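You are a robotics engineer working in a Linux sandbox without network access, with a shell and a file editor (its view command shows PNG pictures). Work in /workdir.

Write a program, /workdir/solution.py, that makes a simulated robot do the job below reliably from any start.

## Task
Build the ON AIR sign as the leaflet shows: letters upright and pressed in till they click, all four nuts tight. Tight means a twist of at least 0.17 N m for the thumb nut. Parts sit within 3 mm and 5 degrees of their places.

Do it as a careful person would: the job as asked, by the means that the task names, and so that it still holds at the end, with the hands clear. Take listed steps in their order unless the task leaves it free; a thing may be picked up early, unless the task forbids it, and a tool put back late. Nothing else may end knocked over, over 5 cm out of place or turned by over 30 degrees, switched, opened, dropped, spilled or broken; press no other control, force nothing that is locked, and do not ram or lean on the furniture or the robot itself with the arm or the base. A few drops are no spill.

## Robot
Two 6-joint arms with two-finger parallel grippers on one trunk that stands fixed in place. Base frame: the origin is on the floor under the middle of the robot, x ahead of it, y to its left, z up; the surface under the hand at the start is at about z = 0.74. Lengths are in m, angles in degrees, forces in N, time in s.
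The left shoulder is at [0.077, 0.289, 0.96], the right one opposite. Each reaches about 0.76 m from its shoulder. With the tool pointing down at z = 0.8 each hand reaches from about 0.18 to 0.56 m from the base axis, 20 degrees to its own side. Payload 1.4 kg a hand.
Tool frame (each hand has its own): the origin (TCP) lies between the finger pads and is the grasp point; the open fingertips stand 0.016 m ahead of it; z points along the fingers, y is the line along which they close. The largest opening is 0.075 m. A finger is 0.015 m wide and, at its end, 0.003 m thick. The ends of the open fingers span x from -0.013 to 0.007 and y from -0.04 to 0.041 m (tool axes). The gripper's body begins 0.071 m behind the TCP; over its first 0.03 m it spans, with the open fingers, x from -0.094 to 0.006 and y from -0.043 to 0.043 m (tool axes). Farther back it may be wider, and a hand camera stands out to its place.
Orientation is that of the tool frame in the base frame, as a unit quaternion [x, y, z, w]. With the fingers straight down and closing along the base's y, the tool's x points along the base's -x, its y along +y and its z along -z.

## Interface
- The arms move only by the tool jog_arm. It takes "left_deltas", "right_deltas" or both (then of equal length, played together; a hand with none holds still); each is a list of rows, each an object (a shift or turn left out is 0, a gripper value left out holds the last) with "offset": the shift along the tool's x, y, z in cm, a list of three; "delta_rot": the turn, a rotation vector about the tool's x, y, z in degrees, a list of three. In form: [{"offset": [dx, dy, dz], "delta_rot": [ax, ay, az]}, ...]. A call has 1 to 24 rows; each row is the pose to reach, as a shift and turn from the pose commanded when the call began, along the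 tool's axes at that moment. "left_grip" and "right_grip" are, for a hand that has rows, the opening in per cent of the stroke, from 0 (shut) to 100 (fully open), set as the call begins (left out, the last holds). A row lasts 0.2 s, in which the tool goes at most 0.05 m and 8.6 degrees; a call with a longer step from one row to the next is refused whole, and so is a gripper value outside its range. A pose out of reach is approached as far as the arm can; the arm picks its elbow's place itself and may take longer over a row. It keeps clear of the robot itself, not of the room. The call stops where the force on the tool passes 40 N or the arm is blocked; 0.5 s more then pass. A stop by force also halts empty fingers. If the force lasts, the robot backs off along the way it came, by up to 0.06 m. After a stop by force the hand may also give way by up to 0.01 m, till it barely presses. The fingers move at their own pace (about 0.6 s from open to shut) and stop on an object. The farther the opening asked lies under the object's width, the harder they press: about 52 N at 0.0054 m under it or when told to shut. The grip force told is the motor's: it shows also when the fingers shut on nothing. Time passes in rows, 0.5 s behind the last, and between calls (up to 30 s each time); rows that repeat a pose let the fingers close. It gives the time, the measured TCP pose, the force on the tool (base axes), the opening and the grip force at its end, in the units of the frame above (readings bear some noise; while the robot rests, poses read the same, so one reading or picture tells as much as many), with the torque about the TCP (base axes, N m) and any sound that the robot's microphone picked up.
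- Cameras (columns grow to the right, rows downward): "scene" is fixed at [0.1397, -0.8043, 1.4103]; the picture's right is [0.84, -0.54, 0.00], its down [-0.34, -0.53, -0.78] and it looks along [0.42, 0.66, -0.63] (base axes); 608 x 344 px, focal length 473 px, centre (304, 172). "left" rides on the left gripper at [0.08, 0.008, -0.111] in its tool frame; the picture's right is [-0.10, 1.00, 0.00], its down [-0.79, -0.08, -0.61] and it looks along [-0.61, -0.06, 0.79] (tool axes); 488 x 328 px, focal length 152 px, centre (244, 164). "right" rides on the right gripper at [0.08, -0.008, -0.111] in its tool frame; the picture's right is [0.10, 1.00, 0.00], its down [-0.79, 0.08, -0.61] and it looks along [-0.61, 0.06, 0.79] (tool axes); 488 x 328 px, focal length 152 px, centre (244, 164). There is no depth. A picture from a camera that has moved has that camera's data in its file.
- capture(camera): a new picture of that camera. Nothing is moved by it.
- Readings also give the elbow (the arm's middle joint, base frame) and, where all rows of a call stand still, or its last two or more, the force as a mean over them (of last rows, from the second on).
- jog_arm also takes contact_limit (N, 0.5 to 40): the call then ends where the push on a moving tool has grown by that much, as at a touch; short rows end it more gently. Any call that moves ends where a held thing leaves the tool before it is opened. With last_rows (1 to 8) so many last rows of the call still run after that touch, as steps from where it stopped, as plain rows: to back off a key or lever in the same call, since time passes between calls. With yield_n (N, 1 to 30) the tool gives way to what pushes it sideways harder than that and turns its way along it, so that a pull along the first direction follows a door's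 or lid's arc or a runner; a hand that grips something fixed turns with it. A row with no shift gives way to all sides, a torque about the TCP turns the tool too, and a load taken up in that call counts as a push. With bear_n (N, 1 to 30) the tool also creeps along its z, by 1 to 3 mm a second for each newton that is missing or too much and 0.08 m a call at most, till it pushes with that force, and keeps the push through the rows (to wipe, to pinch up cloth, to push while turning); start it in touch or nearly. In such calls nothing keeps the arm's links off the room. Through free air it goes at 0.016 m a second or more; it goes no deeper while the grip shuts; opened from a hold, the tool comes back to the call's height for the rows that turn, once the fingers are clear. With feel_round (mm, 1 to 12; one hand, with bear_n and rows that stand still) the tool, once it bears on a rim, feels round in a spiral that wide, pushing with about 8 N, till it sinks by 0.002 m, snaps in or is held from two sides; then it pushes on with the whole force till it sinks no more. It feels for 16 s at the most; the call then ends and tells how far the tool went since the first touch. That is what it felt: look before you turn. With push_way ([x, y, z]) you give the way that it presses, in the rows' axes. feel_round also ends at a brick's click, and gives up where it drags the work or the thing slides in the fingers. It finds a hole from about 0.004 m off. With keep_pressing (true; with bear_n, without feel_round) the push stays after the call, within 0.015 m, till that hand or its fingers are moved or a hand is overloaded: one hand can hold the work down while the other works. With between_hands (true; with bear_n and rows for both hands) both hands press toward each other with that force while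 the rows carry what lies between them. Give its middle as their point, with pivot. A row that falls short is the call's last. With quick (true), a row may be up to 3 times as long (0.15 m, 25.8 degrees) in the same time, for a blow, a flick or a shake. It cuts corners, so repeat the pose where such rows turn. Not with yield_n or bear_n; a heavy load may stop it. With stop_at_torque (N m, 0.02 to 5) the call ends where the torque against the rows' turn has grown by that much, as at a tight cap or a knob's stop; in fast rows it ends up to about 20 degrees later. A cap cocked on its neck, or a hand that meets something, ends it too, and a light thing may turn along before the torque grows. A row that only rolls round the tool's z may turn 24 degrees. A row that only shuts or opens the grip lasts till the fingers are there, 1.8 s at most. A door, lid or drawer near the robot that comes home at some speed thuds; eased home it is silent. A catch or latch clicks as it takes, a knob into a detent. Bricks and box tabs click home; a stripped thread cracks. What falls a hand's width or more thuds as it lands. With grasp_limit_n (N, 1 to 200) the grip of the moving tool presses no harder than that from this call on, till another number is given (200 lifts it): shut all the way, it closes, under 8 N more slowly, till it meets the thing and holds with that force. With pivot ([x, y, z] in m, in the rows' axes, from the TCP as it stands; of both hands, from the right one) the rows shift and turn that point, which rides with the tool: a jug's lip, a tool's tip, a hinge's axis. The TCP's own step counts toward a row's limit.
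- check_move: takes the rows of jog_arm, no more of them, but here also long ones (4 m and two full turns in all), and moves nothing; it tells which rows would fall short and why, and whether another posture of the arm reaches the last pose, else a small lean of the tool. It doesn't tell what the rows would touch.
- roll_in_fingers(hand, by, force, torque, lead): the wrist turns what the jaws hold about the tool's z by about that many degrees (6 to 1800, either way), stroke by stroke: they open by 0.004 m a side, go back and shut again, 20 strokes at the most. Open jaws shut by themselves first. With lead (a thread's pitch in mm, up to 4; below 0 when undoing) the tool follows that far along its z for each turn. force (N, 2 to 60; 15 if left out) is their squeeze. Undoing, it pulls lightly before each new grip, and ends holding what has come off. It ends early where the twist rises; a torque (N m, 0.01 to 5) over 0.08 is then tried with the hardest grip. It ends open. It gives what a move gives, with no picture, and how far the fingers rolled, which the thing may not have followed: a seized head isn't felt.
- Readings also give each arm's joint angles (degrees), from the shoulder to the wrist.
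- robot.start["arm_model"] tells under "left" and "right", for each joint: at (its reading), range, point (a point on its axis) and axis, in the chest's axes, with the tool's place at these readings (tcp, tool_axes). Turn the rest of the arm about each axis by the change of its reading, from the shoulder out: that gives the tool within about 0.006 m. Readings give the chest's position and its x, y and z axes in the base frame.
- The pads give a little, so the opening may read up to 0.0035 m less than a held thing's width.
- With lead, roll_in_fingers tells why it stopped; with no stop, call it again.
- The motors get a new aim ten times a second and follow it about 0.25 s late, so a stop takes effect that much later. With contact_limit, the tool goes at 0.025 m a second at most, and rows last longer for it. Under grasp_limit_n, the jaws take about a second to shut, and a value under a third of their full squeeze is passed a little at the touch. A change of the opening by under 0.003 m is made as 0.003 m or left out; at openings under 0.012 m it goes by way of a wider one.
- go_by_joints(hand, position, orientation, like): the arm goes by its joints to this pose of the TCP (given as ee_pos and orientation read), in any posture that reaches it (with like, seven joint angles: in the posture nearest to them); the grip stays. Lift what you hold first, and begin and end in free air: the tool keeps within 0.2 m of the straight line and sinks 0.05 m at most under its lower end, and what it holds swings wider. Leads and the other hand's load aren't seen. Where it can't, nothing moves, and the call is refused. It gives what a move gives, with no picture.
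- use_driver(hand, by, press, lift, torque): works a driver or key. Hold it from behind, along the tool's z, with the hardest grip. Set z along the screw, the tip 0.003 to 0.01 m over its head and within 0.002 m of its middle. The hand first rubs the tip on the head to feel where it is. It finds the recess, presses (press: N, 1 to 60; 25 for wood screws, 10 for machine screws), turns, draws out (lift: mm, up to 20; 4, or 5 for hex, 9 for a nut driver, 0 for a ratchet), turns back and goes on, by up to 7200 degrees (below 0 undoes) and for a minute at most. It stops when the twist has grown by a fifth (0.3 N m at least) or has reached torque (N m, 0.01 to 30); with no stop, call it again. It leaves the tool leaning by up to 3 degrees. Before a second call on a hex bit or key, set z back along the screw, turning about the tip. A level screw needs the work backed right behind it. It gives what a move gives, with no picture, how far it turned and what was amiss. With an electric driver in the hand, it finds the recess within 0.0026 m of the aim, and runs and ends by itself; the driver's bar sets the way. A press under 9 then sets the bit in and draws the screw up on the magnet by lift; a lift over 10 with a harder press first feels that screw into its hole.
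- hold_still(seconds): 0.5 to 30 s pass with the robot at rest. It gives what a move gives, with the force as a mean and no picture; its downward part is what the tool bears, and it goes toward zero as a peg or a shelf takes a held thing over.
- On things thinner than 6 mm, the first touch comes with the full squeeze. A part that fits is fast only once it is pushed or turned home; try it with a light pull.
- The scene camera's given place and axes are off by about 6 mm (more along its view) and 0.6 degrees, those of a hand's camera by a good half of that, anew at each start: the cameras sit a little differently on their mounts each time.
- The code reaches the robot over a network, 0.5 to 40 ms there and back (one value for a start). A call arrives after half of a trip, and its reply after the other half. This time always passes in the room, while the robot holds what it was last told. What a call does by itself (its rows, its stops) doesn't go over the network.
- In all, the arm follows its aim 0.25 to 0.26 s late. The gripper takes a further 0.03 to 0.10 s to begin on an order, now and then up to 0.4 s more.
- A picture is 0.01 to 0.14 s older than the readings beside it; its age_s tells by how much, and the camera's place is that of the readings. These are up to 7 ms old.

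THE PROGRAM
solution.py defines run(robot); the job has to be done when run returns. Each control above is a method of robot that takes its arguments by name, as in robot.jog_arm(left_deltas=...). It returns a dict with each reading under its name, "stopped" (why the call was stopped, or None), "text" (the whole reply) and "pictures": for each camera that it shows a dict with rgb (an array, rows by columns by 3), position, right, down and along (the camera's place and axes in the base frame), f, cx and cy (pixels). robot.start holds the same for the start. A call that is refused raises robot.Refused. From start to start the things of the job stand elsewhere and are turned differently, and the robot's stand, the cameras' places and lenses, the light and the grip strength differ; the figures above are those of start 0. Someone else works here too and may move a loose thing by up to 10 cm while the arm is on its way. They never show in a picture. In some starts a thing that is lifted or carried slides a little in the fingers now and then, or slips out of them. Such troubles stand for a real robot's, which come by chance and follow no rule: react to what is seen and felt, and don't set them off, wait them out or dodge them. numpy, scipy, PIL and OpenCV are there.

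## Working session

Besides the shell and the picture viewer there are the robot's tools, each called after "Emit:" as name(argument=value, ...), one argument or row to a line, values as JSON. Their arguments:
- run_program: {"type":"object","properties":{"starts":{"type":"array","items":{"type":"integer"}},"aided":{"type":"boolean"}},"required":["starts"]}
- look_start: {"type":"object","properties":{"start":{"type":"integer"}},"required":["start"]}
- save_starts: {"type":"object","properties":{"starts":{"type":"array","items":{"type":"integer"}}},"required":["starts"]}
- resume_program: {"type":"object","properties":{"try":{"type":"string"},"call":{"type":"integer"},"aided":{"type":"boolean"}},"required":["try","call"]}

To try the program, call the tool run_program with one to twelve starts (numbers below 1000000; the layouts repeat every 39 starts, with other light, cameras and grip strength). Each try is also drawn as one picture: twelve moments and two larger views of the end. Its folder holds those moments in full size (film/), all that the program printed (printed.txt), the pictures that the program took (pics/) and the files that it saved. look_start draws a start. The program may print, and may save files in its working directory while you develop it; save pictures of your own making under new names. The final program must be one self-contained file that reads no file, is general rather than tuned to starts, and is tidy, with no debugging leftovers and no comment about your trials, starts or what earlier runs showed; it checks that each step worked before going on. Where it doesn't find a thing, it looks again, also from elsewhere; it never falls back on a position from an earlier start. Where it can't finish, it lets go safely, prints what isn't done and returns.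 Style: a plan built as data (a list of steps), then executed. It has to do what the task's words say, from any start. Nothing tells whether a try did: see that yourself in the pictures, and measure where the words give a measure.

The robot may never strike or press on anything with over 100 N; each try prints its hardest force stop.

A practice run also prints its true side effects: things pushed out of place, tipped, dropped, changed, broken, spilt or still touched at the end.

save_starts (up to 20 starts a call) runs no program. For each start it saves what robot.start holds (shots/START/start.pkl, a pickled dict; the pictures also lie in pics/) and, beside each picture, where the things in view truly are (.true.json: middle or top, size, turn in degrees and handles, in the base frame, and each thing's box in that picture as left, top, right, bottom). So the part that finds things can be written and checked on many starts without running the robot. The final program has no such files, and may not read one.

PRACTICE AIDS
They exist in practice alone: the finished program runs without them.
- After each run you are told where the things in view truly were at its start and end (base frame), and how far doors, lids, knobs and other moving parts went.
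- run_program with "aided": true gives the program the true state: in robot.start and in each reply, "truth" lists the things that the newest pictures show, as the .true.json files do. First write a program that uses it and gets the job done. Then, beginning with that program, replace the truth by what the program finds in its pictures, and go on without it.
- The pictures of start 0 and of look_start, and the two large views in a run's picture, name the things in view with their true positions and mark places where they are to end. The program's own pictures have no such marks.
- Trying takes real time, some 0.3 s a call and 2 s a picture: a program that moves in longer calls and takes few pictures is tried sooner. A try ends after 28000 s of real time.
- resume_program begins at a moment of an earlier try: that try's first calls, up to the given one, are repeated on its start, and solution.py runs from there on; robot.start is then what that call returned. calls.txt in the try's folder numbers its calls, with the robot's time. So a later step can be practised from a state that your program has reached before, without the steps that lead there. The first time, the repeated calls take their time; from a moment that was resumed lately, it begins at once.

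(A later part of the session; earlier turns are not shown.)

```bash
cd /workdir && cat src/f_hands.py
```

```text
# ---------------------------------------------------------------------------------------------
# Looking round, travelling, picking up and putting down
# ---------------------------------------------------------------------------------------------

# Where the left tool goes to look round, as x, y, z, yaw and outward tilt. The first is its place of rest.
LOOKOUTS = [(0.28, 0.42, 0.93, 0, 0), (0.46, 0.44, 0.92, 30, 10), (0.58, 0.32, 0.92, -10, 30),
            (0.52, 0.10, 0.93, -20, 20), (0.40, 0.10, 0.92, -90, 0), (0.36, 0.08, 0.93, 0, 5)]
PICK_ROOM, RELEASE_ROOM = 0.018, 0.005
HOVER = 0.04
SETTING_PITCH = 17
GRIP_FORCE, DRAG_FORCE = 35, 4.5
PECKS = 24


def lookout_pose(arm, x, y, z, yaw, tilt):
    return shift(x, arm.side * y, z) @ turn(Z, arm.side * yaw) @ turn(Y, -tilt) @ DOWN


def lookout(arm, *place):
    return arm.joints_for(lookout_pose(arm, *place))


@dataclass(eq=False)
class Load:
    """A part in the fingers. Its pose in the tool frame is `pose` as last seen, and `felt` as told by touch.
    `laying` holds the angles at which the cover is to be let down."""
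    kind: str
    pose: np.ndarray
    width: float
    felt: np.ndarray = None
    laying: tuple = ()


class Search:
    """Where a seat may lie from where it is seen, along the tool's x and y, given the pecks that missed it."""
    SPOTS = np.mgrid[-0.0048:0.005:0.0004, -0.0036:0.004:0.0004].reshape(2, -1).T
    CATCHES = np.exp(-0.5 * (norm(SPOTS[:, None] - SPOTS) / 0.0008) ** 2)

    def __init__(self):
        self.chances = (1 + norm(self.SPOTS / (0.002, 0.0012)) ** 2) ** -2.5
        self.drift = np.zeros(2)

    @property
    def aim(self):
        """The likeliest spot, less what the arm tends to land off its aim."""
        return self.SPOTS[np.argmax(self.CATCHES @ self.chances)] - self.drift

    def missed(self, landing):
        self.drift = self.drift + 0.35 * np.clip(landing - self.aim - self.drift, -0.002, 0.002)
        self.chances = self.chances * (1 - 0.75 * special.ndtr((0.0009 - norm(self.SPOTS - landing)) / 0.0003))


class Hands:
    def __init__(self, robot):
        self.robot = robot
        self.arms = [Arm(robot, name) for name in SIDES]
        self.bench = Bench(self.arms)
        self.mishaps = []

    def other(self, arm):
        return self.arms[1 - self.arms.index(arm)]

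    @property
    def clicked(self):
        """Whether the letter now being fitted has been heard to click home."""
        return len(self.bench.letters) < len(POCKETS) and any(arm.heard_click for arm in self.arms)

    def lookouts(self, arm):
        """The postures from which an arm looks round, slightly different ones after each mishap."""
        random = np.random.default_rng(len(self.mishaps))
        for place in LOOKOUTS:
            joints = lookout(arm, *(place + random.uniform(-1, 1, 5) * (0.04, 0.05, 0, 25, 5)))
            fit = self.mishaps and strain(joints) < 3 and (self.bench.leaflet is None or self.gaps(arm, joints[None], STROKE)[0] > 0.018)
            yield joints if fit else lookout(arm, *place)

    def survey(self):
        """Looks round with both hands, calibrates the arms on the case and finds everything."""
        bench, views = self.bench, {}
        for arm in self.arms:
            arm.follow([lookout(arm, *LOOKOUTS[0])], opening=STROKE)
        for arm in self.arms:
            views[arm] = []
            for joints in self.lookouts(arm):
                arm.follow([joints])
                views[arm].append(arm.picture())
            arm.learn_mount(views[arm])
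            fits = [(find_case(arm.aim_view(view), 1), view) for view in views[arm][3:]]
            if not any(fit for fit, _ in fits):
                raise Setback("the case is not to be seen")
            fit, first = max((pair for pair in fits if pair[0]), key=lambda pair: pair[0].agreed.sum())
            if bench.case is None:
                bench.calibration.loosen_case(0, 0, fit.pose)
            bench.calibration.update(arm, first, fit)
            bench.case = bench.calibration.case
            for view in views[arm][::-1]:
                if view is not first:
                    bench.see_case(arm, arm.aim_view(view))
            case = bench.case @ turn(Z, 180 * (bench.case[1, 0] * arm.side < 0))
            for reach, yaw, tilt in ((0.04, -60, 10), (0.12, 50, 10), (0.08, 0, 5)):
                x, y, _ = carry(case, (reach, 0, 0))
                for back in np.arange(0, 0.2, 0.02):
                    joints = lookout(arm, x + 0.02 - back, y * arm.side, 0.885, yaw, tilt + 100 * back)
                    if strain(joints) < 3:
                        arm.follow([joints])
                        views[arm].append(arm.picture())
                        bench.see_case(arm, views[arm][-1])
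                        break
            arm.follow([lookout(arm, *LOOKOUTS[0])])
        views = [arm.aim_view(view) for arm in self.arms for view in views[arm]]
        if not bench.see_stand(views):
            raise Setback("the cover is not to be seen")
        bench.leaflet = find_leaflet(views, bench.stand[0, 3])
        bench.see_table(views)
        for view in views:
            bench.see_parts(view)
        bench.surveyed = True

    def look_round(self):
        """Looks at the case, the stand and the parts afresh."""
        views = []
        for arm in self.arms:
            for joints in self.lookouts(arm):
                self.travel(arm, joints)
                views.append((arm, *self.look(arm)))
            self.rest(arm)
        self.bench.see_studs([(view, case) for _, view, case in views])
        views = [arm.aim_view(view) for arm, view, _ in views]
        if self.bench.cover_in_stand:
            self.bench.see_stand(views)
        self.bench.loose = [part for part in self.bench.loose if not part.doubtful]
        for view in views:
            self.bench.see_parts(view)
        self.bench.see_stray_tiles(views)
        for kind in self.bench.missing & set(RINGS):
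            self.bench.see_stray_ring(views, kind, np.array([tool[:2, 3] for _, tool in self.mishaps]))

    def withdraw(self):
        """Sets down what the hands still hold, and takes them to rest, the upper one first."""
        for arm in sorted(self.arms, key=lambda arm: -arm.tool[2, 3]):
            if arm.load and not arm.holds_load():
                self.bench.missing.add(arm.load.kind)
                arm.load = None
            if arm.load and self.clicked:
                self.release(arm)
            arm.rise(min(0.04, TABLE + 0.11 - arm.tool[2, 3]))
            if arm.load and arm.load.kind != "cover":
                self.set_aside(arm)
            if not arm.load:
                self.rest(arm)

    def recover(self):
        """Notes where the hands were when something went wrong, frees them and looks round."""
        self.mishaps += [(arm, arm.tool) for arm in self.arms]
        if self.bench.leaflet is not None:
            self.withdraw()
            if not any(arm.load for arm in self.arms):
                self.look_round()

    def finish(self):
        """Frees the hands for good: what cannot be set aside is lowered until it is borne, and let go."""
        try:
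            self.withdraw()
        finally:
            for arm in [arm for arm in self.arms if arm.load]:
                path = arm.line(shift(z=TABLE - carry(arm.tool @ arm.load.pose, shape_of(arm.load.kind))[:, 2].min()) @ arm.tool)
                arm.follow([arm.joints, *path[joint_room(path) > 0]], contact_limit=8)
                self.release(arm, STROKE)
                self.rest(arm)

    def inspect(self, part, views):
        """Measures a stray part anew, above all in the first of some views."""
        if part.kind in RINGS:
            pose, unexplained = see_tumbled(views, part.kind, part.middle, self.bench.level_at, part.pose[:3, Z] * (not part.doubtful))
        else:
            pose, unexplained = fit_tile(views[0], part.kind, part.pose, spread(0.008, 8), views[0].gripper, (3, 2, 1.2, 0.6, 0, 0, 0)), 0
        if pose is None or unexplained > 0.7:
            self.bench.loose.remove(part)
            self.bench.missing.add(part.kind)
            self.bench.decoys.append(part.middle)
            raise Setback(f"the fallen {part.kind} is not where it was")
        part.pose = pose

    def salvage_way(self, part, arms):
        """The arm and the hold by which a stray part can best be taken and turned toward upright."""
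        holds, settings = holds_on_stray(part.kind, part.pose), turn(Y, -np.array(PITCHES)) @ DOWN
        rests = [unrest(part.kind, settings @ inverse(hold.pose)).min() + abs(hold.pitch) / 10 for hold in holds]
        costs = [self.hold_costs(arm, part.pose[None], holds, PICK_ROOM, part)[:, 0] + rests + (0 if arm in arms else np.inf) for arm in self.arms]
        return self.cheapest(costs, holds, f"the fallen {part.kind} cannot be taken")

    def salvage(self, part):
        """Looks closely at a stray part and, unless it stands on the table after all, takes it and sets it aside."""
        views = [self.look(self.watch(carry(part.pose, shape_of(part.kind)), self.arms))[0]]
        self.inspect(part, views)
        if part.pose[2, 3] < TABLE + 0.004 and lean_of(part.pose) < 6:
            part.pose, part.astray, part.doubtful = shift(*part.pose[:2, 3], TABLE) @ turn(Z, yaw_of(part.pose)), False, False
            return
        arm, hold = self.salvage_way(part, self.arms)
        self.travel(arm, self.hover(arm, part.pose @ hold.pose), hold.width + PICK_ROOM)
        views.insert(0, self.look(arm)[0])
        self.inspect(part, views)
        hold = self.salvage_way(part, [arm])[1]
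        self.travel(arm, self.hover(arm, part.pose @ hold.pose), hold.width + PICK_ROOM)
        self.bench.decoys.append(part.middle)
        if part.kind in RINGS:
            self.seize(arm, part, part.pose, hold, views[0], -0.007)
        else:
            descent = Descent(arm, part.pose @ hold.pose)
            descent.alight((0.004, 0.004), 0.008)
            self.take(descent, part, part.pose, hold)
        self.bench.decoys.pop()
        self.set_aside(arm)

    def cheapest(self, costs, choices, failure):
        """The arm and the choice with the least cost, of a row of costs for each arm."""
        if not np.isfinite(np.min(costs)):
            raise Setback(failure)
        side, index = np.unravel_index(np.argmin(costs), np.shape(costs))
        return self.arms[side], choices[index]

    def set_aside(self, arm):
        """Puts the held part down on a free spot near by, as upright as the hand can. If that is not upright,
        the spot lets the hand take it again from either side and turn it on."""
        load, spots = arm.load, self.bench.bare[self.bench.room_at(self.bench.bare) > 0.045]
        spots = spots[np.argsort(norm(spots - arm.tool[:2, 3]))]
        places = (np.array([shift(*spot, TABLE) for spot in np.vstack([spots[:15], spots[15:400:8]])])[:, None] @ twins_of("nut")).reshape(-1, 4, 4)
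        settings = {hold.pitch: hold.pose for hold in holds_of(load.kind)[:len(PITCHES)]}
        rests = {pitch: unrest(load.kind, pose @ load.pose) + abs(pitch) / 10 for pitch, pose in settings.items()}

        def costs_at(pitch):
            return self.costs(arm, places @ settings[pitch], load.width + PICK_ROOM, None, (0.001, 0.005, 8))

        for pitch in sorted((pitch for pitch in PITCHES if np.isfinite(rests[pitch])), key=rests.get):
            costs = costs_at(pitch)
            effort = costs + 10 * norm(places[:, :2, 3] - arm.tool[:2, 3]) + np.abs(arm.joints_for(places @ settings[pitch]) - arm.joints).max(axis=1) / 90
            if tumble_of(load.kind, settings[pitch] @ load.pose) > 45:
                effort += np.minimum(costs_at(min(PITCHES)) + costs_at(max(PITCHES)), 10)
            if costs.min() < 5:
                return self.put_down(arm, places[np.argmin(np.where(costs < 5, effort, np.inf))] @ settings[pitch])
        raise Setback(f"there is no room to put the {load.kind} down")

    def gaps(self, arm, joints, opening, but=None):
        """The clearance of an empty hand at some postures, once the other arm has gone to rest."""
        other = self.other(arm)
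        return clearance(arm, joints, opening, self.bench.obstacles(but), other, lookout(other, *LOOKOUTS[0]))

    def gaps_now(self, arm, joints):
        """The clearance at some postures with both hands as they are."""
        other = self.other(arm)
        points = arm.load and carry(arm.load.pose, surface_points(shape_of(arm.load.kind)))
        held = [(other.tool @ other.load.pose, shape_of(other.load.kind))] if other.load else []
        return clearance(arm, joints, arm.opening, self.bench.obstacles() + held, other, other.joints, points)

    def travel(self, arm, goal, opening=None):
        """Takes an arm to a posture by a clear way. The other one goes to rest first, unless it holds something."""
        if not self.other(arm).load:
            self.rest(self.other(arm))
        if opening is not None and opening < arm.opening - 0.002:
            arm.grip(opening)
        self.go(arm, goal)
        if opening is not None and opening > arm.opening + 0.002:
            arm.grip(opening)

    def go(self, arm, goal):
        path = route(arm, goal, lambda joints: self.gaps_now(arm, joints))
        if path is None:
            raise Setback("no clear way")
        if not arm.follow(path):
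            raise Setback("the arm was stopped on its way")

    def rest(self, arm):
        goal = lookout(arm, *LOOKOUTS[0])
        if np.abs(arm.joints - goal).max() > 5:
            self.go(arm, goal)

    def viewpoint(self, arm, points):
        """The posture from which an arm's camera shows most of some points, and how well (0 if not at all)."""
        x, y = points[:, :2].mean(axis=0)
        places = itertools.product(x + np.array([-0.12, -0.06, 0, 0.06]), y * arm.side + np.array([-0.05, 0.03, 0.11, 0.19, 0.27]),
                                   (0.86, 0.9, 0.94), range(-90, 91, 30), (0, 15, 30))
        joints = arm.joints_for(np.array([lookout_pose(arm, *place) for place in places]))
        joints = joints[strain(joints) < 2]
        if not len(joints):
            return None, 0.0
        cameras = arm.true_pose(joints) @ arm.mount
        local = carry(inverse(cameras), points)
        across, down = np.moveaxis(local[..., :2] / np.maximum(local[..., 2:], 1e-3), -1, 0)
        shown = (np.abs(across) < 1.4) & (down > -0.95) & (down < np.where(np.abs(across) > 0.75, 0.35, -0.2))
        quality = shown * np.minimum((place_of(cameras)[:, None] - points)[..., 2] / norm(local) ** 2, 6) / 6
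        balls, radii, _ = arm_balls(self.other(arm), self.other(arm).joints[None], self.other(arm).opening)
        best = None, 0.0
        for index in np.argsort(-quality.mean(axis=1)):
            if quality[index].mean() <= best[1]:
                break
            rays = points - place_of(cameras[index])
            offsets = balls[0, radii > 0.004] - place_of(cameras[index])
< truncated lines 298-320 >
...ple - gaps).clip(0) / (ample - least), np.inf)
        for tool in (tool for owner, tool in self.mishaps if owner is arm):
            costs += 3 * (norm(tools[..., :2, 3] - tool[:2, 3]) < 0.025) * (norm(tools[..., :3, 1] - tool[:3, 1]) < 0.4)
        return costs

    def press_costs(self, arm, tools, but=None):
        return self.costs(arm, tools, 0, but, (0.003, 0.012, 3.6))

    def hold_costs(self, arm, poses, holds, room, but):
        """The cost of taking each hold on a part in each of some poses."""
        tools = poses[None] @ np.array([hold.pose for hold in holds])[:, None]
        costs, widths = 0.5 * np.minimum(strain(arm.joints_for(shift(z=0.03) @ tools)), 6), np.array([hold.width for hold in holds])
        for width in set(widths):
            costs[widths == width] += self.costs(arm, tools[widths == width], width + room, but, (0.001, 0.005, 8))
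        return costs

    def grasp_costs(self, arm, pose, kind, holds, room, but=None):
        """For each hold, the cost of taking it on a part at a pose, and the part's best twin pose for it."""
        twins = pose @ twins_of(kind)
        costs = self.hold_costs(arm, twins, holds, room, but)
        return costs.min(axis=1), twins[costs.argmin(axis=1)]

    def twin_for(self, arm, part, hold):
        """That twin of a part's pose on which an arm best takes a hold."""
        cost, twin = self.grasp_costs(arm, part.pose, part.kind, [hold], PICK_ROOM, part)
        if not np.isfinite(cost[0]):
            raise Setback(f"the {part.kind} cannot be taken so")
        return twin[0]

    def hover(self, arm, tool, height=HOVER):
        return arm.way_up(arm.joints_for(tool), tool[2, 3] + height)[-1]

    def look(self, arm):
        """Takes a picture, measures the held part and the case in it, and returns it with the case's pose."""
        view = arm.picture()
        if arm.load and arm.load.kind != "cover":
            self.gauge(arm, view)
        case = self.bench.see_case(arm, view, self.hiding(arm, view))
        return view, self.bench.case if case is None else case

    @staticmethod
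    def hiding(arm, view):
        return [carry(view.tool @ arm.load.pose, shape_of(arm.load.kind))] if arm.load else []

    def gauge(self, arm, view):
        """Measures where the held part sits in the fingers."""
        load = arm.load
        if not arm.holds_load():
            raise Setback(f"the {load.kind} is not in the fingers")
        start, closing = view.tool @ load.felt, np.abs(load.felt[1, :3]) > 0.7
        sigma = np.where(closing, 0.0005, (0.003, 0.003, 0.0003))
        if load.kind in RINGS:
            faces_camera = carry(inverse(start), place_of(view.camera))[Z] > 0.03
            painting = fit_ring(view, load.kind, start, sigma, view.gripper, -0.001) if faces_camera else None
            pose = painting and painting.pose
        else:
            pose = fit_tile(view, load.kind, start, spread(sigma, 0.7), np.zeros_like(view.gripper))
        if pose is not None:
            load.pose = inverse(view.tool) @ pose

    def find(self, arm, part, tool_for, opening):
        """Hovers over a part until a picture shows it where it was thought to be; returns that picture."""
        for _ in range(4):
            self.travel(arm, self.hover(arm, tool_for()), opening)
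            before, sightings = part.pose, part.sightings
            view = self.look(arm)[0]
            self.bench.see_parts(view, forget=False)
            if part.sightings == sightings:
                view = self.look(self.watch(carry(part.pose, shape_of(part.kind)), [arm]))[0]
                self.bench.see_parts(view)
                if part.sightings <= 1:
                    break
                self.travel(arm, self.hover(arm, tool_for()))
            if flat_gap(before, part.pose) < 0.008:
                return view
        raise Setback(f"the {part.kind} is not where it was")

    def pick(self, arm, part, hold):
        """Takes a loose part up from the table."""
        view = self.find(arm, part, lambda: self.twin_for(arm, part, hold) @ hold.pose, hold.width + PICK_ROOM)
        twins = part.pose @ twins_of(part.kind)
        if part.kind in RINGS:
            twins = shift(*place_of(part.pose)) @ turn(Z, [yaw_of(arm.tool @ inverse(hold.pose))])
        self.seize(arm, part, twins[np.argmax(twins[:, :2, 0] @ (arm.tool @ inverse(hold.pose))[:2, 0])], hold, view)

    def seize(self, arm, part, pose, hold, view, deepest=-1.0):
        """Feels for the ground beside a part, corrects the pose that a view gave it by that, and takes it."""
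        descent = Descent(arm, shift(z=-hold.lift) @ pose @ hold.pose)
        rise = descent.touch(0.004, deepest)
        if rise > 0.008:
            raise Setback(f"a finger came down on something beside the {part.kind}")
        sight = carry(pose, (0, 0, shape_of(part.kind)[-1, 2])) - place_of(view.camera)
        self.take(descent, part, shift(*(sight * rise * (rise > deepest) / sight[2])) @ pose, hold)

    def take(self, descent, part, pose, hold):
        """Comes down on a part that is known to have a pose, and shuts the fingers on it."""
        arm, descent.goal = descent.arm, pose @ hold.pose
        if not descent.alight((0.0025, 0.0012)):
            raise Setback("the arm does not come to its place")
        arm.grip(0, GRIP_FORCE)
        self.bench.loose.remove(part)
        felt = frame(inverse(hold.pose)[:3, :3], place_of(inverse(arm.tool) @ pose) * (1, 0, 1))
        arm.load = Load(part.kind, felt, hold.width, felt)
        self.look(arm)

    def release(self, arm, room=RELEASE_ROOM):
        """Opens the fingers and lifts them clear."""
        arm.grip(arm.load.width + room)
        arm.load = None
        arm.rise(0.03)

    def put_down(self, arm, tool):
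        """Sets the held part on the table, with the tool at about a pose."""
        self.travel(arm, self.hover(arm, tool, 0.02))
        self.look(arm)
        Descent(arm, tool).touch(0.005)
        part = Part(arm.load.kind, arm.tool @ arm.load.pose, sightings=2)
        arm.glide(arm.tool)
        part.astray = tumble_of(part.kind, part.pose) > 45
        if not part.astray:
            part.pose = shift(*part.middle[:2], TABLE) @ turn(Z, yaw_of(part.pose))
        self.bench.loose.append(part)
        self.release(arm, PICK_ROOM)

    def lower(self, arm, seat, lip):
        """Feels the lip above a seat with the held part set askew, then pecks until the part has gone past it.
        Returns the descent whose goal is on the lip."""
        load = arm.load

        def goal_for(case, offset):
            return case @ shift(z=lip) @ seat @ offset @ inverse(load.pose)

        askew = shift(y=0.005) if load.kind in RINGS else turn(Z, 9)
        self.travel(arm, self.hover(arm, goal_for(self.bench.case, askew), 0.018))
        descent = Descent(arm, goal_for(self.look(arm)[1], askew), carry(load.pose, shape_of(load.kind)[::2] * 0.5))
        level, past = descent.touch(0.002, -0.008), -min(0.55 * lip, 0.006)
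        if level < -0.008:
            return descent
        if abs(level) > 0.0025:
            load.felt, level = inverse(arm.tool) @ shift(z=-level) @ arm.tool @ load.felt, 0.0
        search = Search()
        for _ in range(PECKS):
            descent.go(0.012)
            goal, axes = goal_for(self.look(arm)[1], shift()), arm.tool[:2, :2]
            descent.goal = shift(*(axes @ search.aim), level) @ goal
            if descent.touch(0.0015, past) < past or self.clicked:
                return descent
            search.missed((carry(arm.tool, descent.points) - carry(goal, descent.points)).mean(axis=0)[:2] @ axes)
        raise Setback(f"the {load.kind} does not go onto its place")

    def direct_ways(self, part, place, holds):
        """The cheapest way for each arm to take a part to a place, as (cost, arm, hold, the place's twin)."""
        ways = []
        for arm in self.arms:
            costs, twins = self.grasp_costs(arm, place, part.kind, holds, RELEASE_ROOM, part)
            costs = costs + [abs(hold.pitch) / 10 for hold in holds]
            useful = np.flatnonzero(np.isfinite(costs))
            if len(useful):
                costs = costs[useful] + self.grasp_costs(arm, part.pose, part.kind, [holds[i] for i in useful], PICK_ROOM, part)[0]
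                best = useful[costs.argmin()]
                ways.append((costs.min(), arm, holds[best], twins[best]))
        return min(ways, key=lambda way: way[0], default=(np.inf, None, None, None))

    def relay_way(self, part, place, holds):
        """The cheapest way to take a part to a free spot from which an arm can take it on to a place."""
        spots = self.bench.bare[self.bench.room_at(self.bench.bare, part) > 0.045]
        giver, taker = (min(self.arms, key=lambda arm: norm((place_of(pose) - foot_of(arm.side))[:2])) for pose in (part.pose, place))
        reaches = np.array([norm(spots - foot_of(arm.side)[:2]) for arm in (giver, taker)])
        effort = (30 * (reaches - 0.43).clip(0) + 30 * (0.25 - reaches).clip(0)).sum(axis=0) + norm(spots - part.pose[:2, 3]) + norm(spots - place[:2, 3])
        ways = []
        for _ in range(6):
            spot = spots[effort.argmin()]
            effort = effort + 100 * (norm(spots - spot) < 0.05)
            for yaw in (0,) if part.kind in RINGS else range(0, 360, 45):
                pose = shift(*spot, TABLE) @ turn(Z, yaw)
                cost, *way = self.direct_ways(part, pose, holds_of(part.kind))
                if np.isfinite(cost):
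                    before, part.pose = part.pose, pose
                    ways.append((cost + min(self.direct_ways(part, place, holds)[0], 50), *way))
                    part.pose = before
            if any(way[0] < 8 for way in ways):
                break
        return min(ways, key=lambda way: way[0], default=(np.inf, None, None, None))

    def drag_way(self, part):
        """How to drag a part under the fingertips toward a spot where it can be pinched: the arm, the tool's
        pose from the pressed point, and the part's shift. None if there is no way."""
        top = carry(part.pose, (0, 0, shape_of(part.kind)[-1, 2] - 0.002 * (part.kind in POCKETS)))
        shifts = circle(1, 0, 16)[:, None] * np.arange(0, 0.23, 0.015)[:, None]
        room = self.bench.room_at((top + shifts)[..., :2], part) - radius_of(part.kind)
        free = np.logical_and.accumulate(room >= min(room[0, 0], 0.006), axis=1)
        ways = {}
        for arm, nearer in itertools.product(self.arms, (0, 0.006, 0.012) if part.kind in POCKETS else (0,)):
            inward = (foot_of(arm.side) - top)[:2]
            presses = shift(*(nearer * inward / norm(inward))) @ PRESSES
            costs = self.press_costs(arm, shift(*top) @ presses, part) + PRESS_TILTS / 30 + 500 * nearer
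            usable = np.argsort(costs)[:min(np.isfinite(costs).sum(), 120)]
            for index in usable[::len(usable) // 15 + 1]:
                along_way = np.full(free.shape, np.inf)
                along_way[free] = self.press_costs(arm, np.array([shift(*(top + by)) for by in shifts[free]]) @ presses[index], part)
                along_way = np.maximum.accumulate(along_way, axis=1) + costs[index] + 30 * norm(shifts)
                for spot in map(tuple, np.argwhere(np.isfinite(along_way) & (norm(shifts) > 0.02))):
                    if along_way[spot] < ways.get(spot, (np.inf,))[0]:
                        ways[spot] = along_way[spot], arm, presses[index], shifts[spot]
        ways = [way[1:] for way in sorted(ways.values(), key=lambda way: way[0])]
        for arm, press, by in ways:
            if self.grasp_costs(arm, shift(*by) @ part.pose, part.kind, holds_of(part.kind), PICK_ROOM + 0.012, part)[0].min() < 3:
                return arm, press, by
        return min(ways, key=lambda way: norm(top + way[2] - foot_of(way[0].side)), default=None)

    def drag(self, part, arm, press, by):
        """Presses the shut fingertips on a part and draws it along the table."""
        point = shift(z=shape_of(part.kind)[-1, 2]) @ shift(*(-0.005 * by / norm(by) * (part.kind in RINGS))) @ press
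        self.find(arm, part, lambda: shift(*place_of(part.pose)) @ point, 0.0)
        tool = shift(*place_of(part.pose)) @ point
        depth = Descent(arm, tool).touch(0.0015 if part.kind in RINGS else 0.004) - 0.003
        for share in np.linspace(0, 1, int(norm(by) / 0.02) + 2)[1:]:
            arm.glide(shift(*(share * by[:2]), depth) @ tool, rest=2)
            depth += np.clip((arm.force[2] - DRAG_FORCE) / 2500, -0.002, 0.002)
        part.pose, part.sharpness = shift(*by) @ part.pose, 0.0
        arm.rise(HOVER)
        self.bench.see_parts(self.look(arm)[0])

    def sure_parts(self, kind):
        """The loose parts of a kind that have been seen twice, after a second look if there are none."""
        while True:
            parts = [part for part in self.bench.loose if part.kind == kind]
            if not parts:
                self.bench.missing.add(kind)
                raise Setback(f"no {kind} is to be seen")
            if any(part.sightings > 1 for part in parts):
                return [part for part in parts if part.sightings > 1]
            part = max(parts, key=lambda part: part.sharpness)
            self.bench.see_parts(self.look(self.watch(carry(part.pose, shape_of(kind)), self.arms))[0])
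            self.bench.loose = [other for other in self.bench.loose if other is not part or part.sightings > 1]

    def fetch(self, kind, seat):
        """Picks a part of a kind up so that it can go onto a seat. Returns the arm and the seat's twin for it."""
        holds = [hold for hold in holds_of(kind) if abs(hold.pitch) <= SETTING_PITCH]
        for _ in range(10):
            place = self.bench.case @ seat
            parts = sorted(self.sure_parts(kind), key=lambda part: (not part.astray, flat_gap(part.pose, place)))
            if parts[0].astray:
                self.salvage(parts[0])
                self.bench.missing.discard(kind)
                continue
            (cost, arm, hold, twin), part = min(((self.direct_ways(part, place, holds), part) for part in parts), key=lambda pair: pair[0][0])
            for other in parts if cost > 7 else ():
                relay_cost, *relay = self.relay_way(other, place, holds)
                if relay_cost + 3 < cost:
                    self.pick(relay[0], other, relay[1])
                    self.put_down(relay[0], relay[2] @ inverse(relay[0].load.pose))
                    break
            else:
                if not np.isfinite(cost):
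                    way = self.drag_way(part)
                    if way is None:
                        raise Setback(f"no {kind} can be reached")
                    self.drag(part, *way)
                    continue
                twin = inverse(self.bench.case) @ twin
                self.pick(arm, part, hold)
                return arm, twin
        raise Setback(f"the {kind} cannot be brought to its place")
```

```bash
cd /workdir && cat src/d_bench.py src/e_route.py
```

```text
# ---------------------------------------------------------------------------------------------
# What is known of the table, kept up to date from the pictures
# ---------------------------------------------------------------------------------------------

def shape_of(kind):
    """The corners of a box round a part."""
    if kind in RINGS:
        ring = RINGS[kind]
        return box_corners((-ring.radius, -ring.radius, 0), (ring.radius, ring.radius, ring.height))
    return COVER if kind == "cover" else TILE * (1, 1, 1.35)


def radius_of(kind):
    return RINGS[kind].radius if kind in RINGS else norm(TILE[-1, :2])


BACKDROP = box_corners((0, -1, 0), (0.3, 1, 0.5))


@dataclass(eq=False)
class Part:
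    """A part, the sharpness of the view that told its pose, how often it was seen, whether it may not stand
    upright on the table, and whether its way up is unknown. A fitted part's pose is in the case's frame."""
    kind: str
    pose: np.ndarray
    sharpness: float = 0.0
    sightings: int = 1
    astray: bool = False
    doubtful: bool = False

    @property
    def middle(self):
        return carry(self.pose, shape_of(self.kind).mean(axis=0))


class Bench:
    def __init__(self, arms):
        self.calibration = Calibration(arms)
        self.case = None
        self.stand = None
        self.leaflet = None
        self.cover_in_stand = True
        self.cover = None
        self.loose = []
        self.fitted = []
        self.missing = set()
        self.decoys = []
        self.surveyed = False
        self.unpressed = False
        self.bare = None
        self.depth = 0.0

    @property
    def letters(self):
        return [part.kind for part in self.fitted if part.kind in POCKETS]

    def fitted_at(self, kind, seat):
        return next((part for part in self.fitted if part.kind == kind and flat_gap(part.pose, seat) < 0.01), None)

    def fixtures(self, but=None):
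        """Case, studs, fitted parts and stand, each as a pose and the corners of a box."""
        things = [(self.case, CASE)] + [(self.case @ shift(*xy), STUD) for xy in STUDS]
        things += [(self.case @ part.pose, shape_of(part.kind)) for part in self.fitted if part is not but]
        if self.cover is not None and but != "cover":
            things.append((self.case @ self.cover, COVER))
        return things + [(self.stand, STAND)] * (self.stand is not None)

    def veils(self):
        """The corners of the cover while it is in its stand."""
        return [carry(self.stand @ COVER_IN_STAND, COVER)] if self.cover_in_stand and self.stand is not None else []

    def obstacles(self, but=None):
        if self.case is None:
            return []
        things = self.fixtures(but) + [(part.pose, shape_of(part.kind)) for part in self.loose if part is not but]
        if self.cover_in_stand and self.stand is not None and but != "cover":
            things.append((self.stand @ COVER_IN_STAND, COVER + 0.004 * np.sign(COVER)))
        things += [(self.leaflet, LEAFLET)] * (self.leaflet is not None)
        return things + [(shift(self.depth + 0.04, 0, TABLE) @ turn(Y, 30), BACKDROP)]

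    def room_at(self, spots, but=None):
        """How far spots on the table (x and y) lie from the nearest thing."""
        things = [carry(pose, surface_points(corners, 0.01))[:, :2] for pose, corners in self.obstacles(but)[:-1]]
        return np.minimum(spatial.KDTree(np.vstack(things)).query(spots)[0], self.depth + 0.05 - spots[..., 0])

    def level_at(self, spots):
        """The height of what a ring would come to rest on at spots (x and y)."""
        tops = [(shift(), CASE)] + [(part.pose, TILE * (1, 1, 1.15)) for part in self.fitted if part.kind in POCKETS]
        level = np.full(spots.shape[:-1], TABLE)
        for pose, corners in tops + [(self.cover, COVER)] * (self.cover is not None):
            pose = self.case @ pose
            level[(np.abs((spots - pose[:2, 3]) @ pose[:2, :2]) < corners[-1, :2]).all(axis=-1)] = pose[2, 3] + corners[-1, 2]
        return level

    def see_case(self, arm, view, hiding=(), cover=None):
        """Fits the case where a view shows enough of it, and returns its pose as that view has it."""
        cover = self.case @ self.cover if cover is None and self.cover is not None else cover
        covered = cover is not None
        others = list(hiding) + [carry(self.case @ part.pose, shape_of(part.kind)) for part in self.fitted if part.kind in RINGS]
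        others += [carry(cover, strip) for strip in BORDER if covered] + self.veils()
        doubt = self.calibration.doubt(arm, view) * 4 + spread((0.002, 0.002, 3e-4), (0.05, 0.05, 0.5))
        reaches = (12, 8, 5, 3, 2, 1.5) if doubt[:3, :3].trace() > 0.008 ** 2 else (5, 3, 2, 1.5)
        fit = fit_case(view, self.calibration.case, doubt, self.letters, others, reaches, covered)
        if fit.seen.sum() < 24 or view.sharpness(place_of(fit.pose)) < 0.15:
            return None
        if min(fit.share(), fit.share(slice(1, None)) if fit.seen[1:].sum() >= 12 else 1) < (0.5 if covered else 0.65):
            fit = find_case(view, 0.1, self.letters) if fit.seen[1:].sum() > 24 else None
            if fit is None:
                return None
        stayed, slid = self.calibration.surprise(arm, view, fit)
        if stayed > 5.5:
            if slid > 7 or fit.agreed[1:].sum() < 20:
                return None
            self.calibration.loosen_case(0.05, 20, fit.pose)
        pose = self.calibration.update(arm, view, fit)
        self.case = self.calibration.case
        return pose

    def see_parts(self, view, forget=True):
        """Notes the loose parts in a view, and may forget those that it plainly does not show."""
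        shapes = [carry(*thing) for thing in self.fixtures()] + [carry(self.leaflet @ shift(z=0.04), LEAFLET[:4])]
        clear = view.hiding(shapes)
        found = find_tiles(view, [letter for letter in POCKETS if letter not in self.letters], clear)
        tiles = found + [(part.kind, part.pose) for part in self.loose if part.kind in POCKETS and
                         part.kind not in dict(found)]
        clear_of_tiles = view.hiding(shapes + [carry(pose, TILE) for _, pose in tiles])
        wanted = [kind for kind in RINGS if sum(part.kind == kind for part in self.fitted) < len(STUDS)]
        unseen = list(self.loose)
        for kind in wanted:
            found += find_rings(view, kind, clear_of_tiles, [part.pose for part in unseen if part.kind == kind and
                                                             part.sightings > 1 and not part.astray])
        for kind, pose in found:
            sharpness = view.sharpness(place_of(pose))
            twins = [part for part in unseen if part.kind == kind and flat_gap(part.pose, pose) < 0.016]
            if not twins:
                fallen = self.surveyed and kind in RINGS
                self.loose.append(Part(kind, pose, sharpness, astray=fallen, doubtful=fallen))
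                continue
            part = min(twins, key=lambda twin: flat_gap(twin.pose, pose))
            unseen.remove(part)
            part.sightings += 1
            if (sharpness > 0.7 * part.sharpness or sharpness > 0.5) and not part.astray:
                part.pose, part.sharpness = pose, sharpness
        clear = view.hiding(shapes + self.veils())
        for part in [part for part in unseen if forget and not (part.astray and part.sightings > 1)]:
            plain = view.sees(view.project(carry(part.pose, shape_of(part.kind))), clear, 8).all()
            if plain and view.sharpness(place_of(part.pose)) > min(0.4, max(0.27, part.sharpness)):
                part.sightings = min(part.sightings - 1, 1) if view.sharpness(place_of(part.pose)) < 0.6 else 0
        self.loose = [part for part in self.loose if part.sightings > 0]
        self.depth = max([self.depth] + [part.pose[0, 3] for part in self.loose if part.sightings > 1])

    def see_studs(self, looks):
        """Notes the rings on the studs that most of these views, each with its case, show."""
        kind, height = ("sleeve", CASE_TOP) if self.cover is None else ("nut", THREAD_START)
        for stud, place in enumerate(STUDS):
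            votes = [ring_on_stud(kind, stud, *look) for look in looks]
            if votes.count(True) > 2 * votes.count(False) + 1 and not self.fitted_at(kind, shift(*place)):
                self.fitted.append(Part(kind, shift(*place, height)))

    def see_stray_tiles(self, views):
        """Notes the tiles that are missing from the table and that these views show elsewhere."""
        sure = [part.kind for part in self.loose if part.sightings > 1] + self.letters
        strays = {}
        for view in views:
            for kind, pose in find_tiles(view, [letter for letter in POCKETS if letter not in sure], view.gripper, True):
                strays.setdefault(kind, []).append(Part(kind, pose, view.sharpness(place_of(pose)), 2, astray=True, doubtful=True))
        strays = [max(parts, key=lambda part: part.sharpness) for parts in strays.values()]
        strays = [part for part in strays if part.pose[2, 3] > TABLE + 0.008]
        self.loose = [part for part in self.loose if part.kind not in [stray.kind for stray in strays]] + strays

    def see_stray_ring(self, views, kind, places):
        """If a ring of a kind is missing, notes what looks most like it in these views, near one of some places."""
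        known = [(part.kind, part.pose) for part in self.loose if part.sightings > 1 or not part.doubtful]
        known += [(part.kind, self.case @ part.pose) for part in self.fitted if part.kind in RINGS]
        if sum(other == kind for other, _ in known) >= len(STUDS):
            return
        shapes = [carry(pose, shape_of(other)) for other, pose in known] + [carry(self.case @ shift(*xy), STUD) for xy in STUDS]
        shapes += [carry(self.stand, block) for block in STAND_BLOCKS] + [carry(self.leaflet @ shift(z=0.04), LEAFLET[:4])]
        looks, strays = [(view, view.hiding(shapes)) for view in views], []
        spots = [(score - 1.5 * norm(places - spot[:2]).min() - 0.25 * sum(norm((spot - decoy)[:2]) < 0.02 for decoy in self.decoys), spot)
                 for spot, score in stray_spots(looks, kind, self.level_at)]
        for score, spot in sorted(spots, key=lambda pair: -pair[0])[:5]:
            plain = [view for view, hidden in looks if view.sees(view.project(spot), hidden, 8)]
            pose, unexplained = see_tumbled(sorted(plain, key=lambda view: -view.sharpness(spot))[:2], kind, spot, self.level_at)
            strays += [(score - unexplained, pose)] * (pose is not None)
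        if strays:
            stray = Part(kind, max(strays, key=lambda pair: pair[0])[1], sightings=2, astray=True, doubtful=True)
            self.loose = [part for part in self.loose if part.sightings > 1 or flat_gap(part.pose, stray.pose) > 0.02] + [stray]

    def fit_stand(self, views, pose):
        """Moves the stand from a pose until its cover fits these views. Returns how many marks agree, and the pose."""
        covariance, agreed = spread((0.012, 3e-4, 0.006), (0.2, 2, 0.1)), 0
        for view in views:
            hiding = [carry(self.case, CASE), carry(pose, STAND)]
            fit = fit_cover(view, COVER, pose @ COVER_IN_STAND, covariance + spread(3e-4, 0.05), hiding, (5, 3, 2, 1.5))
            if fit.agreed.sum() >= 15 and fit.share() > 0.4:
                pose = shift(*place_of(fit.pose)[:2], TABLE) @ turn(Z, yaw_of(fit.pose))
                covariance = inverse(inverse(covariance) + 0.1 * fit.information)
                agreed += fit.agreed.sum()
        return agreed, pose

    def see_stand(self, views):
        """Finds the cover in its stand where it was or, with several views, anywhere. Tells whether it did."""
        starts = [self.stand, find_stand(views) if len(views) > 1 else None]
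        agreed, pose = max((self.fit_stand(views, start) for start in starts if start is not None), key=lambda fit: fit[0], default=(0, None))
        if agreed >= 25:
            self.stand, self.depth = pose, max(self.depth, carry(pose, COVER)[:, 0].max())
        return agreed >= 25

    def see_table(self, views):
        """Maps where these views show bare table."""
        plans = [Plan(view, TABLE, 0.005) for view in views]
        bare = np.zeros(plans[0].seen.shape, bool)
        for plan in plans:
            rgb = plan.draw(plan.view.rgb)
            bare |= plan.seen & (rgb.min(axis=2) > 0.62) & (np.ptp(rgb, axis=2) < 0.1)
        room = ndimage.distance_transform_edt(np.pad(bare, 1))[1:-1, 1:-1] * plans[0].cell
        self.bare = plans[0].low + 4 * plans[0].cell * np.argwhere(room[::4, ::4] > 0.04)


# ---------------------------------------------------------------------------------------------
# Keeping the arms clear of things, and choosing how to hold a part
# ---------------------------------------------------------------------------------------------

def finger_balls():
    """Balls (x, y, z, radius) over a finger, with y counted outward from its gripping face."""
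    balls = []
    for z, back, thickness in ((17, -4, 3), (9, -11, 3.6), (1, -18, 5), (-8, -26, 7.5), (-18, -35, 10),
                               (-30, -47, 15), (-42, -64, 20), (-55, -87, 22)):
        for x in np.linspace(back, 6, min(int((6 - back) / 9) + 2, 8)):
            balls += [(x, y, z, 1.5 + 0.05 * (17 - z)) for y in (0, thickness)]
    return np.array(balls) / 1000


FINGER_BALLS = finger_balls()
HAND_BALLS = np.array([(x, y, z, 12) for x in (-88, -66, -44, -22, 0) for y in (-36, -12, 12, 36) for z in (-76, -94)] +
                      [(-44, 0, z, 36) for z in (-115, -140, -166)] +
                      [(10, 0, -125, 16), (35, 0, -122, 16), (58, 0, -120, 16), (85, 0, -117, 27)]) / 1000
FINGER_FACE = FINGER_BALLS[FINGER_BALLS[:, 1] == 0, :3]
FINGER_SKIM, LEAST_LIFT = 0.003, 0.0035
SLAB = box_corners((-0.2, -0.45, 0.80), (0.17, 0.45, 0.865))


def arm_balls(arm, joints, opening):
    """Balls over the fingers, the hand and the links at each of several postures, as centres and radii."""
    tool = arm.true_pose(joints)
    ideal, links = forward(arm.side, joints)
    shoulder, elbow, pitch, yaw = np.moveaxis(carry(tool @ inverse(ideal), links), 1, 0)
    motor = np.cross(pitch - yaw, turn(Z, -arm.side * joints[:, 0])[:, :3, 1])
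    hand = np.vstack([np.c_[on_finger(FINGER_BALLS[:, :3], sign, opening), FINGER_BALLS[:, 3]] for sign in (-1, 1)] + [HAND_BALLS])
    limbs = [yaw - 0.55 * motor] + [pitch + share * (elbow - pitch) for share in (0, 0.2, 0.4, 0.6, 0.8, 1)]
    centres = np.concatenate([carry(tool, hand[:, :3]), np.stack(limbs, axis=1)], axis=1)
    return centres, np.r_[hand[:, 3], np.full(len(limbs), 0.04)], np.linspace(shoulder, elbow, 6, axis=1)


def clearance(arm, joints, opening, obstacles, other, other_joints, load=None):
    """The least gap at each posture between the arm (with the points of its load, in the tool frame) and
    the table, the obstacles and the rest of the robot. Gaps over 0.02 m are not told apart."""
    centres, radii, upper_arm = arm_balls(arm, joints, opening)
    hand, bulky = radii < 0.04, radii > 0.015
    neighbour, sizes, _ = arm_balls(other, other_joints[None], other.opening)
    neighbour, sizes = neighbour[0, sizes > 0.01], sizes[sizes > 0.01]
    gaps = np.minimum((norm(centres[:, bulky, None] - neighbour) - radii[bulky, None] - sizes).min(axis=(1, 2)) - 0.01,
                      (norm(centres[:, bulky & hand, None] - upper_arm[:, None]).min(axis=2) - radii[bulky & hand]).min(axis=1) - 0.05)
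    centres[:, radii < 0.01, 2] += FINGER_SKIM
    if load is not None:
        centres, radii = np.concatenate([centres, carry(arm.true_pose(joints), load)], axis=1), np.r_[radii, np.zeros(len(load))]
    lowest = centres[..., 2] - radii
    gaps = np.minimum(gaps, lowest.min(axis=1) - TABLE).clip(max=0.02)

    def keep_off(corners, rows, columns, local):
        outside = np.maximum(corners[0] - local, local - corners[-1])
        np.minimum.at(gaps, rows, norm(outside.clip(0)) + outside.max(axis=1).clip(max=0) - radii[columns])

    for pose, corners in obstacles:
        low, high = carry(pose, corners).min(axis=0) - 0.02, carry(pose, corners).max(axis=0) + 0.02
        rows, columns = np.nonzero((lowest < high[2]) & (centres[..., 0] + radii > low[0]) & (centres[..., 0] - radii < high[0]))
        keep_off(corners, rows, columns, carry(inverse(pose), centres[rows, columns]))
    as_read = carry(forward(arm.side, joints)[0] @ inverse(arm.true_pose(joints)), centres)
    rows, columns = np.nonzero(as_read[..., 0] - radii < SLAB[-1, 0] + 0.02)
    keep_off(SLAB, rows, columns, as_read[rows, columns])
    return gaps


def surface_points(corners, spacing=0.012):
    """Points over a box."""
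    axes = [np.linspace(a, b, int((b - a) / spacing) + 2) for a, b in zip(corners[0], corners[-1])]
    return np.array(list(itertools.product(*axes)))


def route(arm, goal, gaps_at):
    """The lowest clear way to a posture: up, across and down. None if there is none."""
    best, best_margin = None, -0.008
    clear = arm.tool[2, 3] + 0.02 * (gaps_at(arm.joints[None])[0] < 0.006)
    for level in TABLE + np.array([0.045, 0.065, 0.085, 0.11, 0.135, 0.16, 0.19, 0.22]):
        up, down = arm.way_up(arm.joints, max(level, clear)), arm.way_up(goal, level)[::-1]
        across = np.linspace(up[-1], down[0], 2 + int(np.abs(down[0] - up[-1]).max() / 1.5))
        path = np.vstack([up, across, down])
        places = place_of(forward(arm.side, path)[0])
        gaps, gone = gaps_at(path), np.r_[0, np.cumsum(norm(np.diff(places, axis=0)))]
        wanted = np.minimum(gaps[0] + 0.2 * (gone - 0.04).clip(0), gaps[-1] + 0.2 * (gone[-1] - gone - 0.04).clip(0))
        margin = (gaps - (wanted - 0.002).clip(max=0.016)).min()
        if margin > best_margin + 0.001:
            best, best_margin = np.vstack([up[2::2], up[-1], down[0], down[::-2][::-1]]), margin
        if margin >= 0:
            break
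    return best


@dataclass(frozen=True, eq=False)
class Hold:
    """A way to hold a part: the tool's pose in the part's frame, the part's width between the fingers,
    the tool's pitch, and the height of the fingertips above the part's foot."""
    pose: np.ndarray
    width: float
    pitch: float
    lift: float


PITCHES = (0, -5, 5, -10, 10, -17, 17, -25, 25, -33, 33, -40, 40, 47)


def holds_of(kind):
    lift = {"sleeve": 0.006, "nut": LEAST_LIFT}.get(kind, 0.0075)
    sides = [(0, 2 * RINGS[kind].radius)] if kind in RINGS else [(0, 0.052), (180, 0.052), (90, 0.042), (270, 0.042)]
    holds = []
    for (yaw, width), pitch in itertools.product(sides, PITCHES):
        pose = turn(Z, yaw) @ turn(Y, -pitch) @ DOWN @ shift(z=-0.011)
        holds.append(Hold(shift(z=lift - carry(pose, FINGER_FACE)[:, 2].min()) @ pose, width, pitch, lift))
    return holds


def holds_on_stray(kind, pose):
    """The holds on a part that has fallen into a pose. A ring is taken from above with the fingers closing level."""
    if kind not in RINGS:
        return holds_of(kind)
    ring, axis = RINGS[kind], pose[:3, Z]
    sides = [(yaw, 2 * ring.radius, ring.waist) for yaw in range(0, 360, 15 if abs(axis[Z]) > 0.95 else 180)]
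    sides += [(yaw, ring.height, 0) for yaw in (90, 270) if abs(axis[Z]) < 0.3]
    holds = []
    for (yaw, width, low), hold in itertools.product(sides, holds_of(kind)):
        x, y, _ = carry(pose, (0, 0, (low + ring.height) / 2))
        foot = shift(x, y, ring.lowest(pose) + LEAST_LIFT - hold.lift) @ turn(Z, yaw + np.degrees(np.arctan2(axis[Y], axis[X])))
        holds.append(Hold(inverse(pose) @ foot @ hold.pose, width, hold.pitch, LEAST_LIFT))
    return holds


def tumble_of(kind, poses):
    """How far parts are from upright; a sleeve may stand on either end."""
    lean = lean_of(poses)
    return np.minimum(lean, 180 - lean) if kind == "sleeve" else lean


def unrest(kind, poses):
    """The cost of letting parts go in these poses: high unless they come to stand upright, infinite where they would topple."""
    tumble = tumble_of(kind, poses)
    tilt = np.abs(wrapped(tumble, 90))
    return np.where(tilt < 16, (tumble - wrapped(tumble, 90)) / 5 + tilt / 4, np.inf)


def presses():
    """Tool poses that put the lowest point of the shut fingertips at the origin."""
    heading, tilt, roll = np.array(list(itertools.product(range(-90, 91, 10), range(0, 66, 7), range(-135, 136, 15)))).T
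    poses = (turn(Z, heading) @ turn(Y, -tilt) @ turn(Z, roll) @ DOWN)[(tilt > 0) | (heading == 0)]
    tips = carry(poses, FINGER_FACE[:5])
    weights = special.softmax(-tips[..., 2:] / 0.001, axis=1)
    poses[:, :3, 3] = -(tips * weights).sum(axis=1)
    return poses


PRESSES = presses()
PRESS_TILTS = 180 - lean_of(PRESSES)


def twins_of(kind):
    """The turns that leave a part looking the same."""
    return turn(Z, np.arange(0, 360, 15 if kind in RINGS else 180 if kind in SAME_UPSIDE_DOWN else 360))
```

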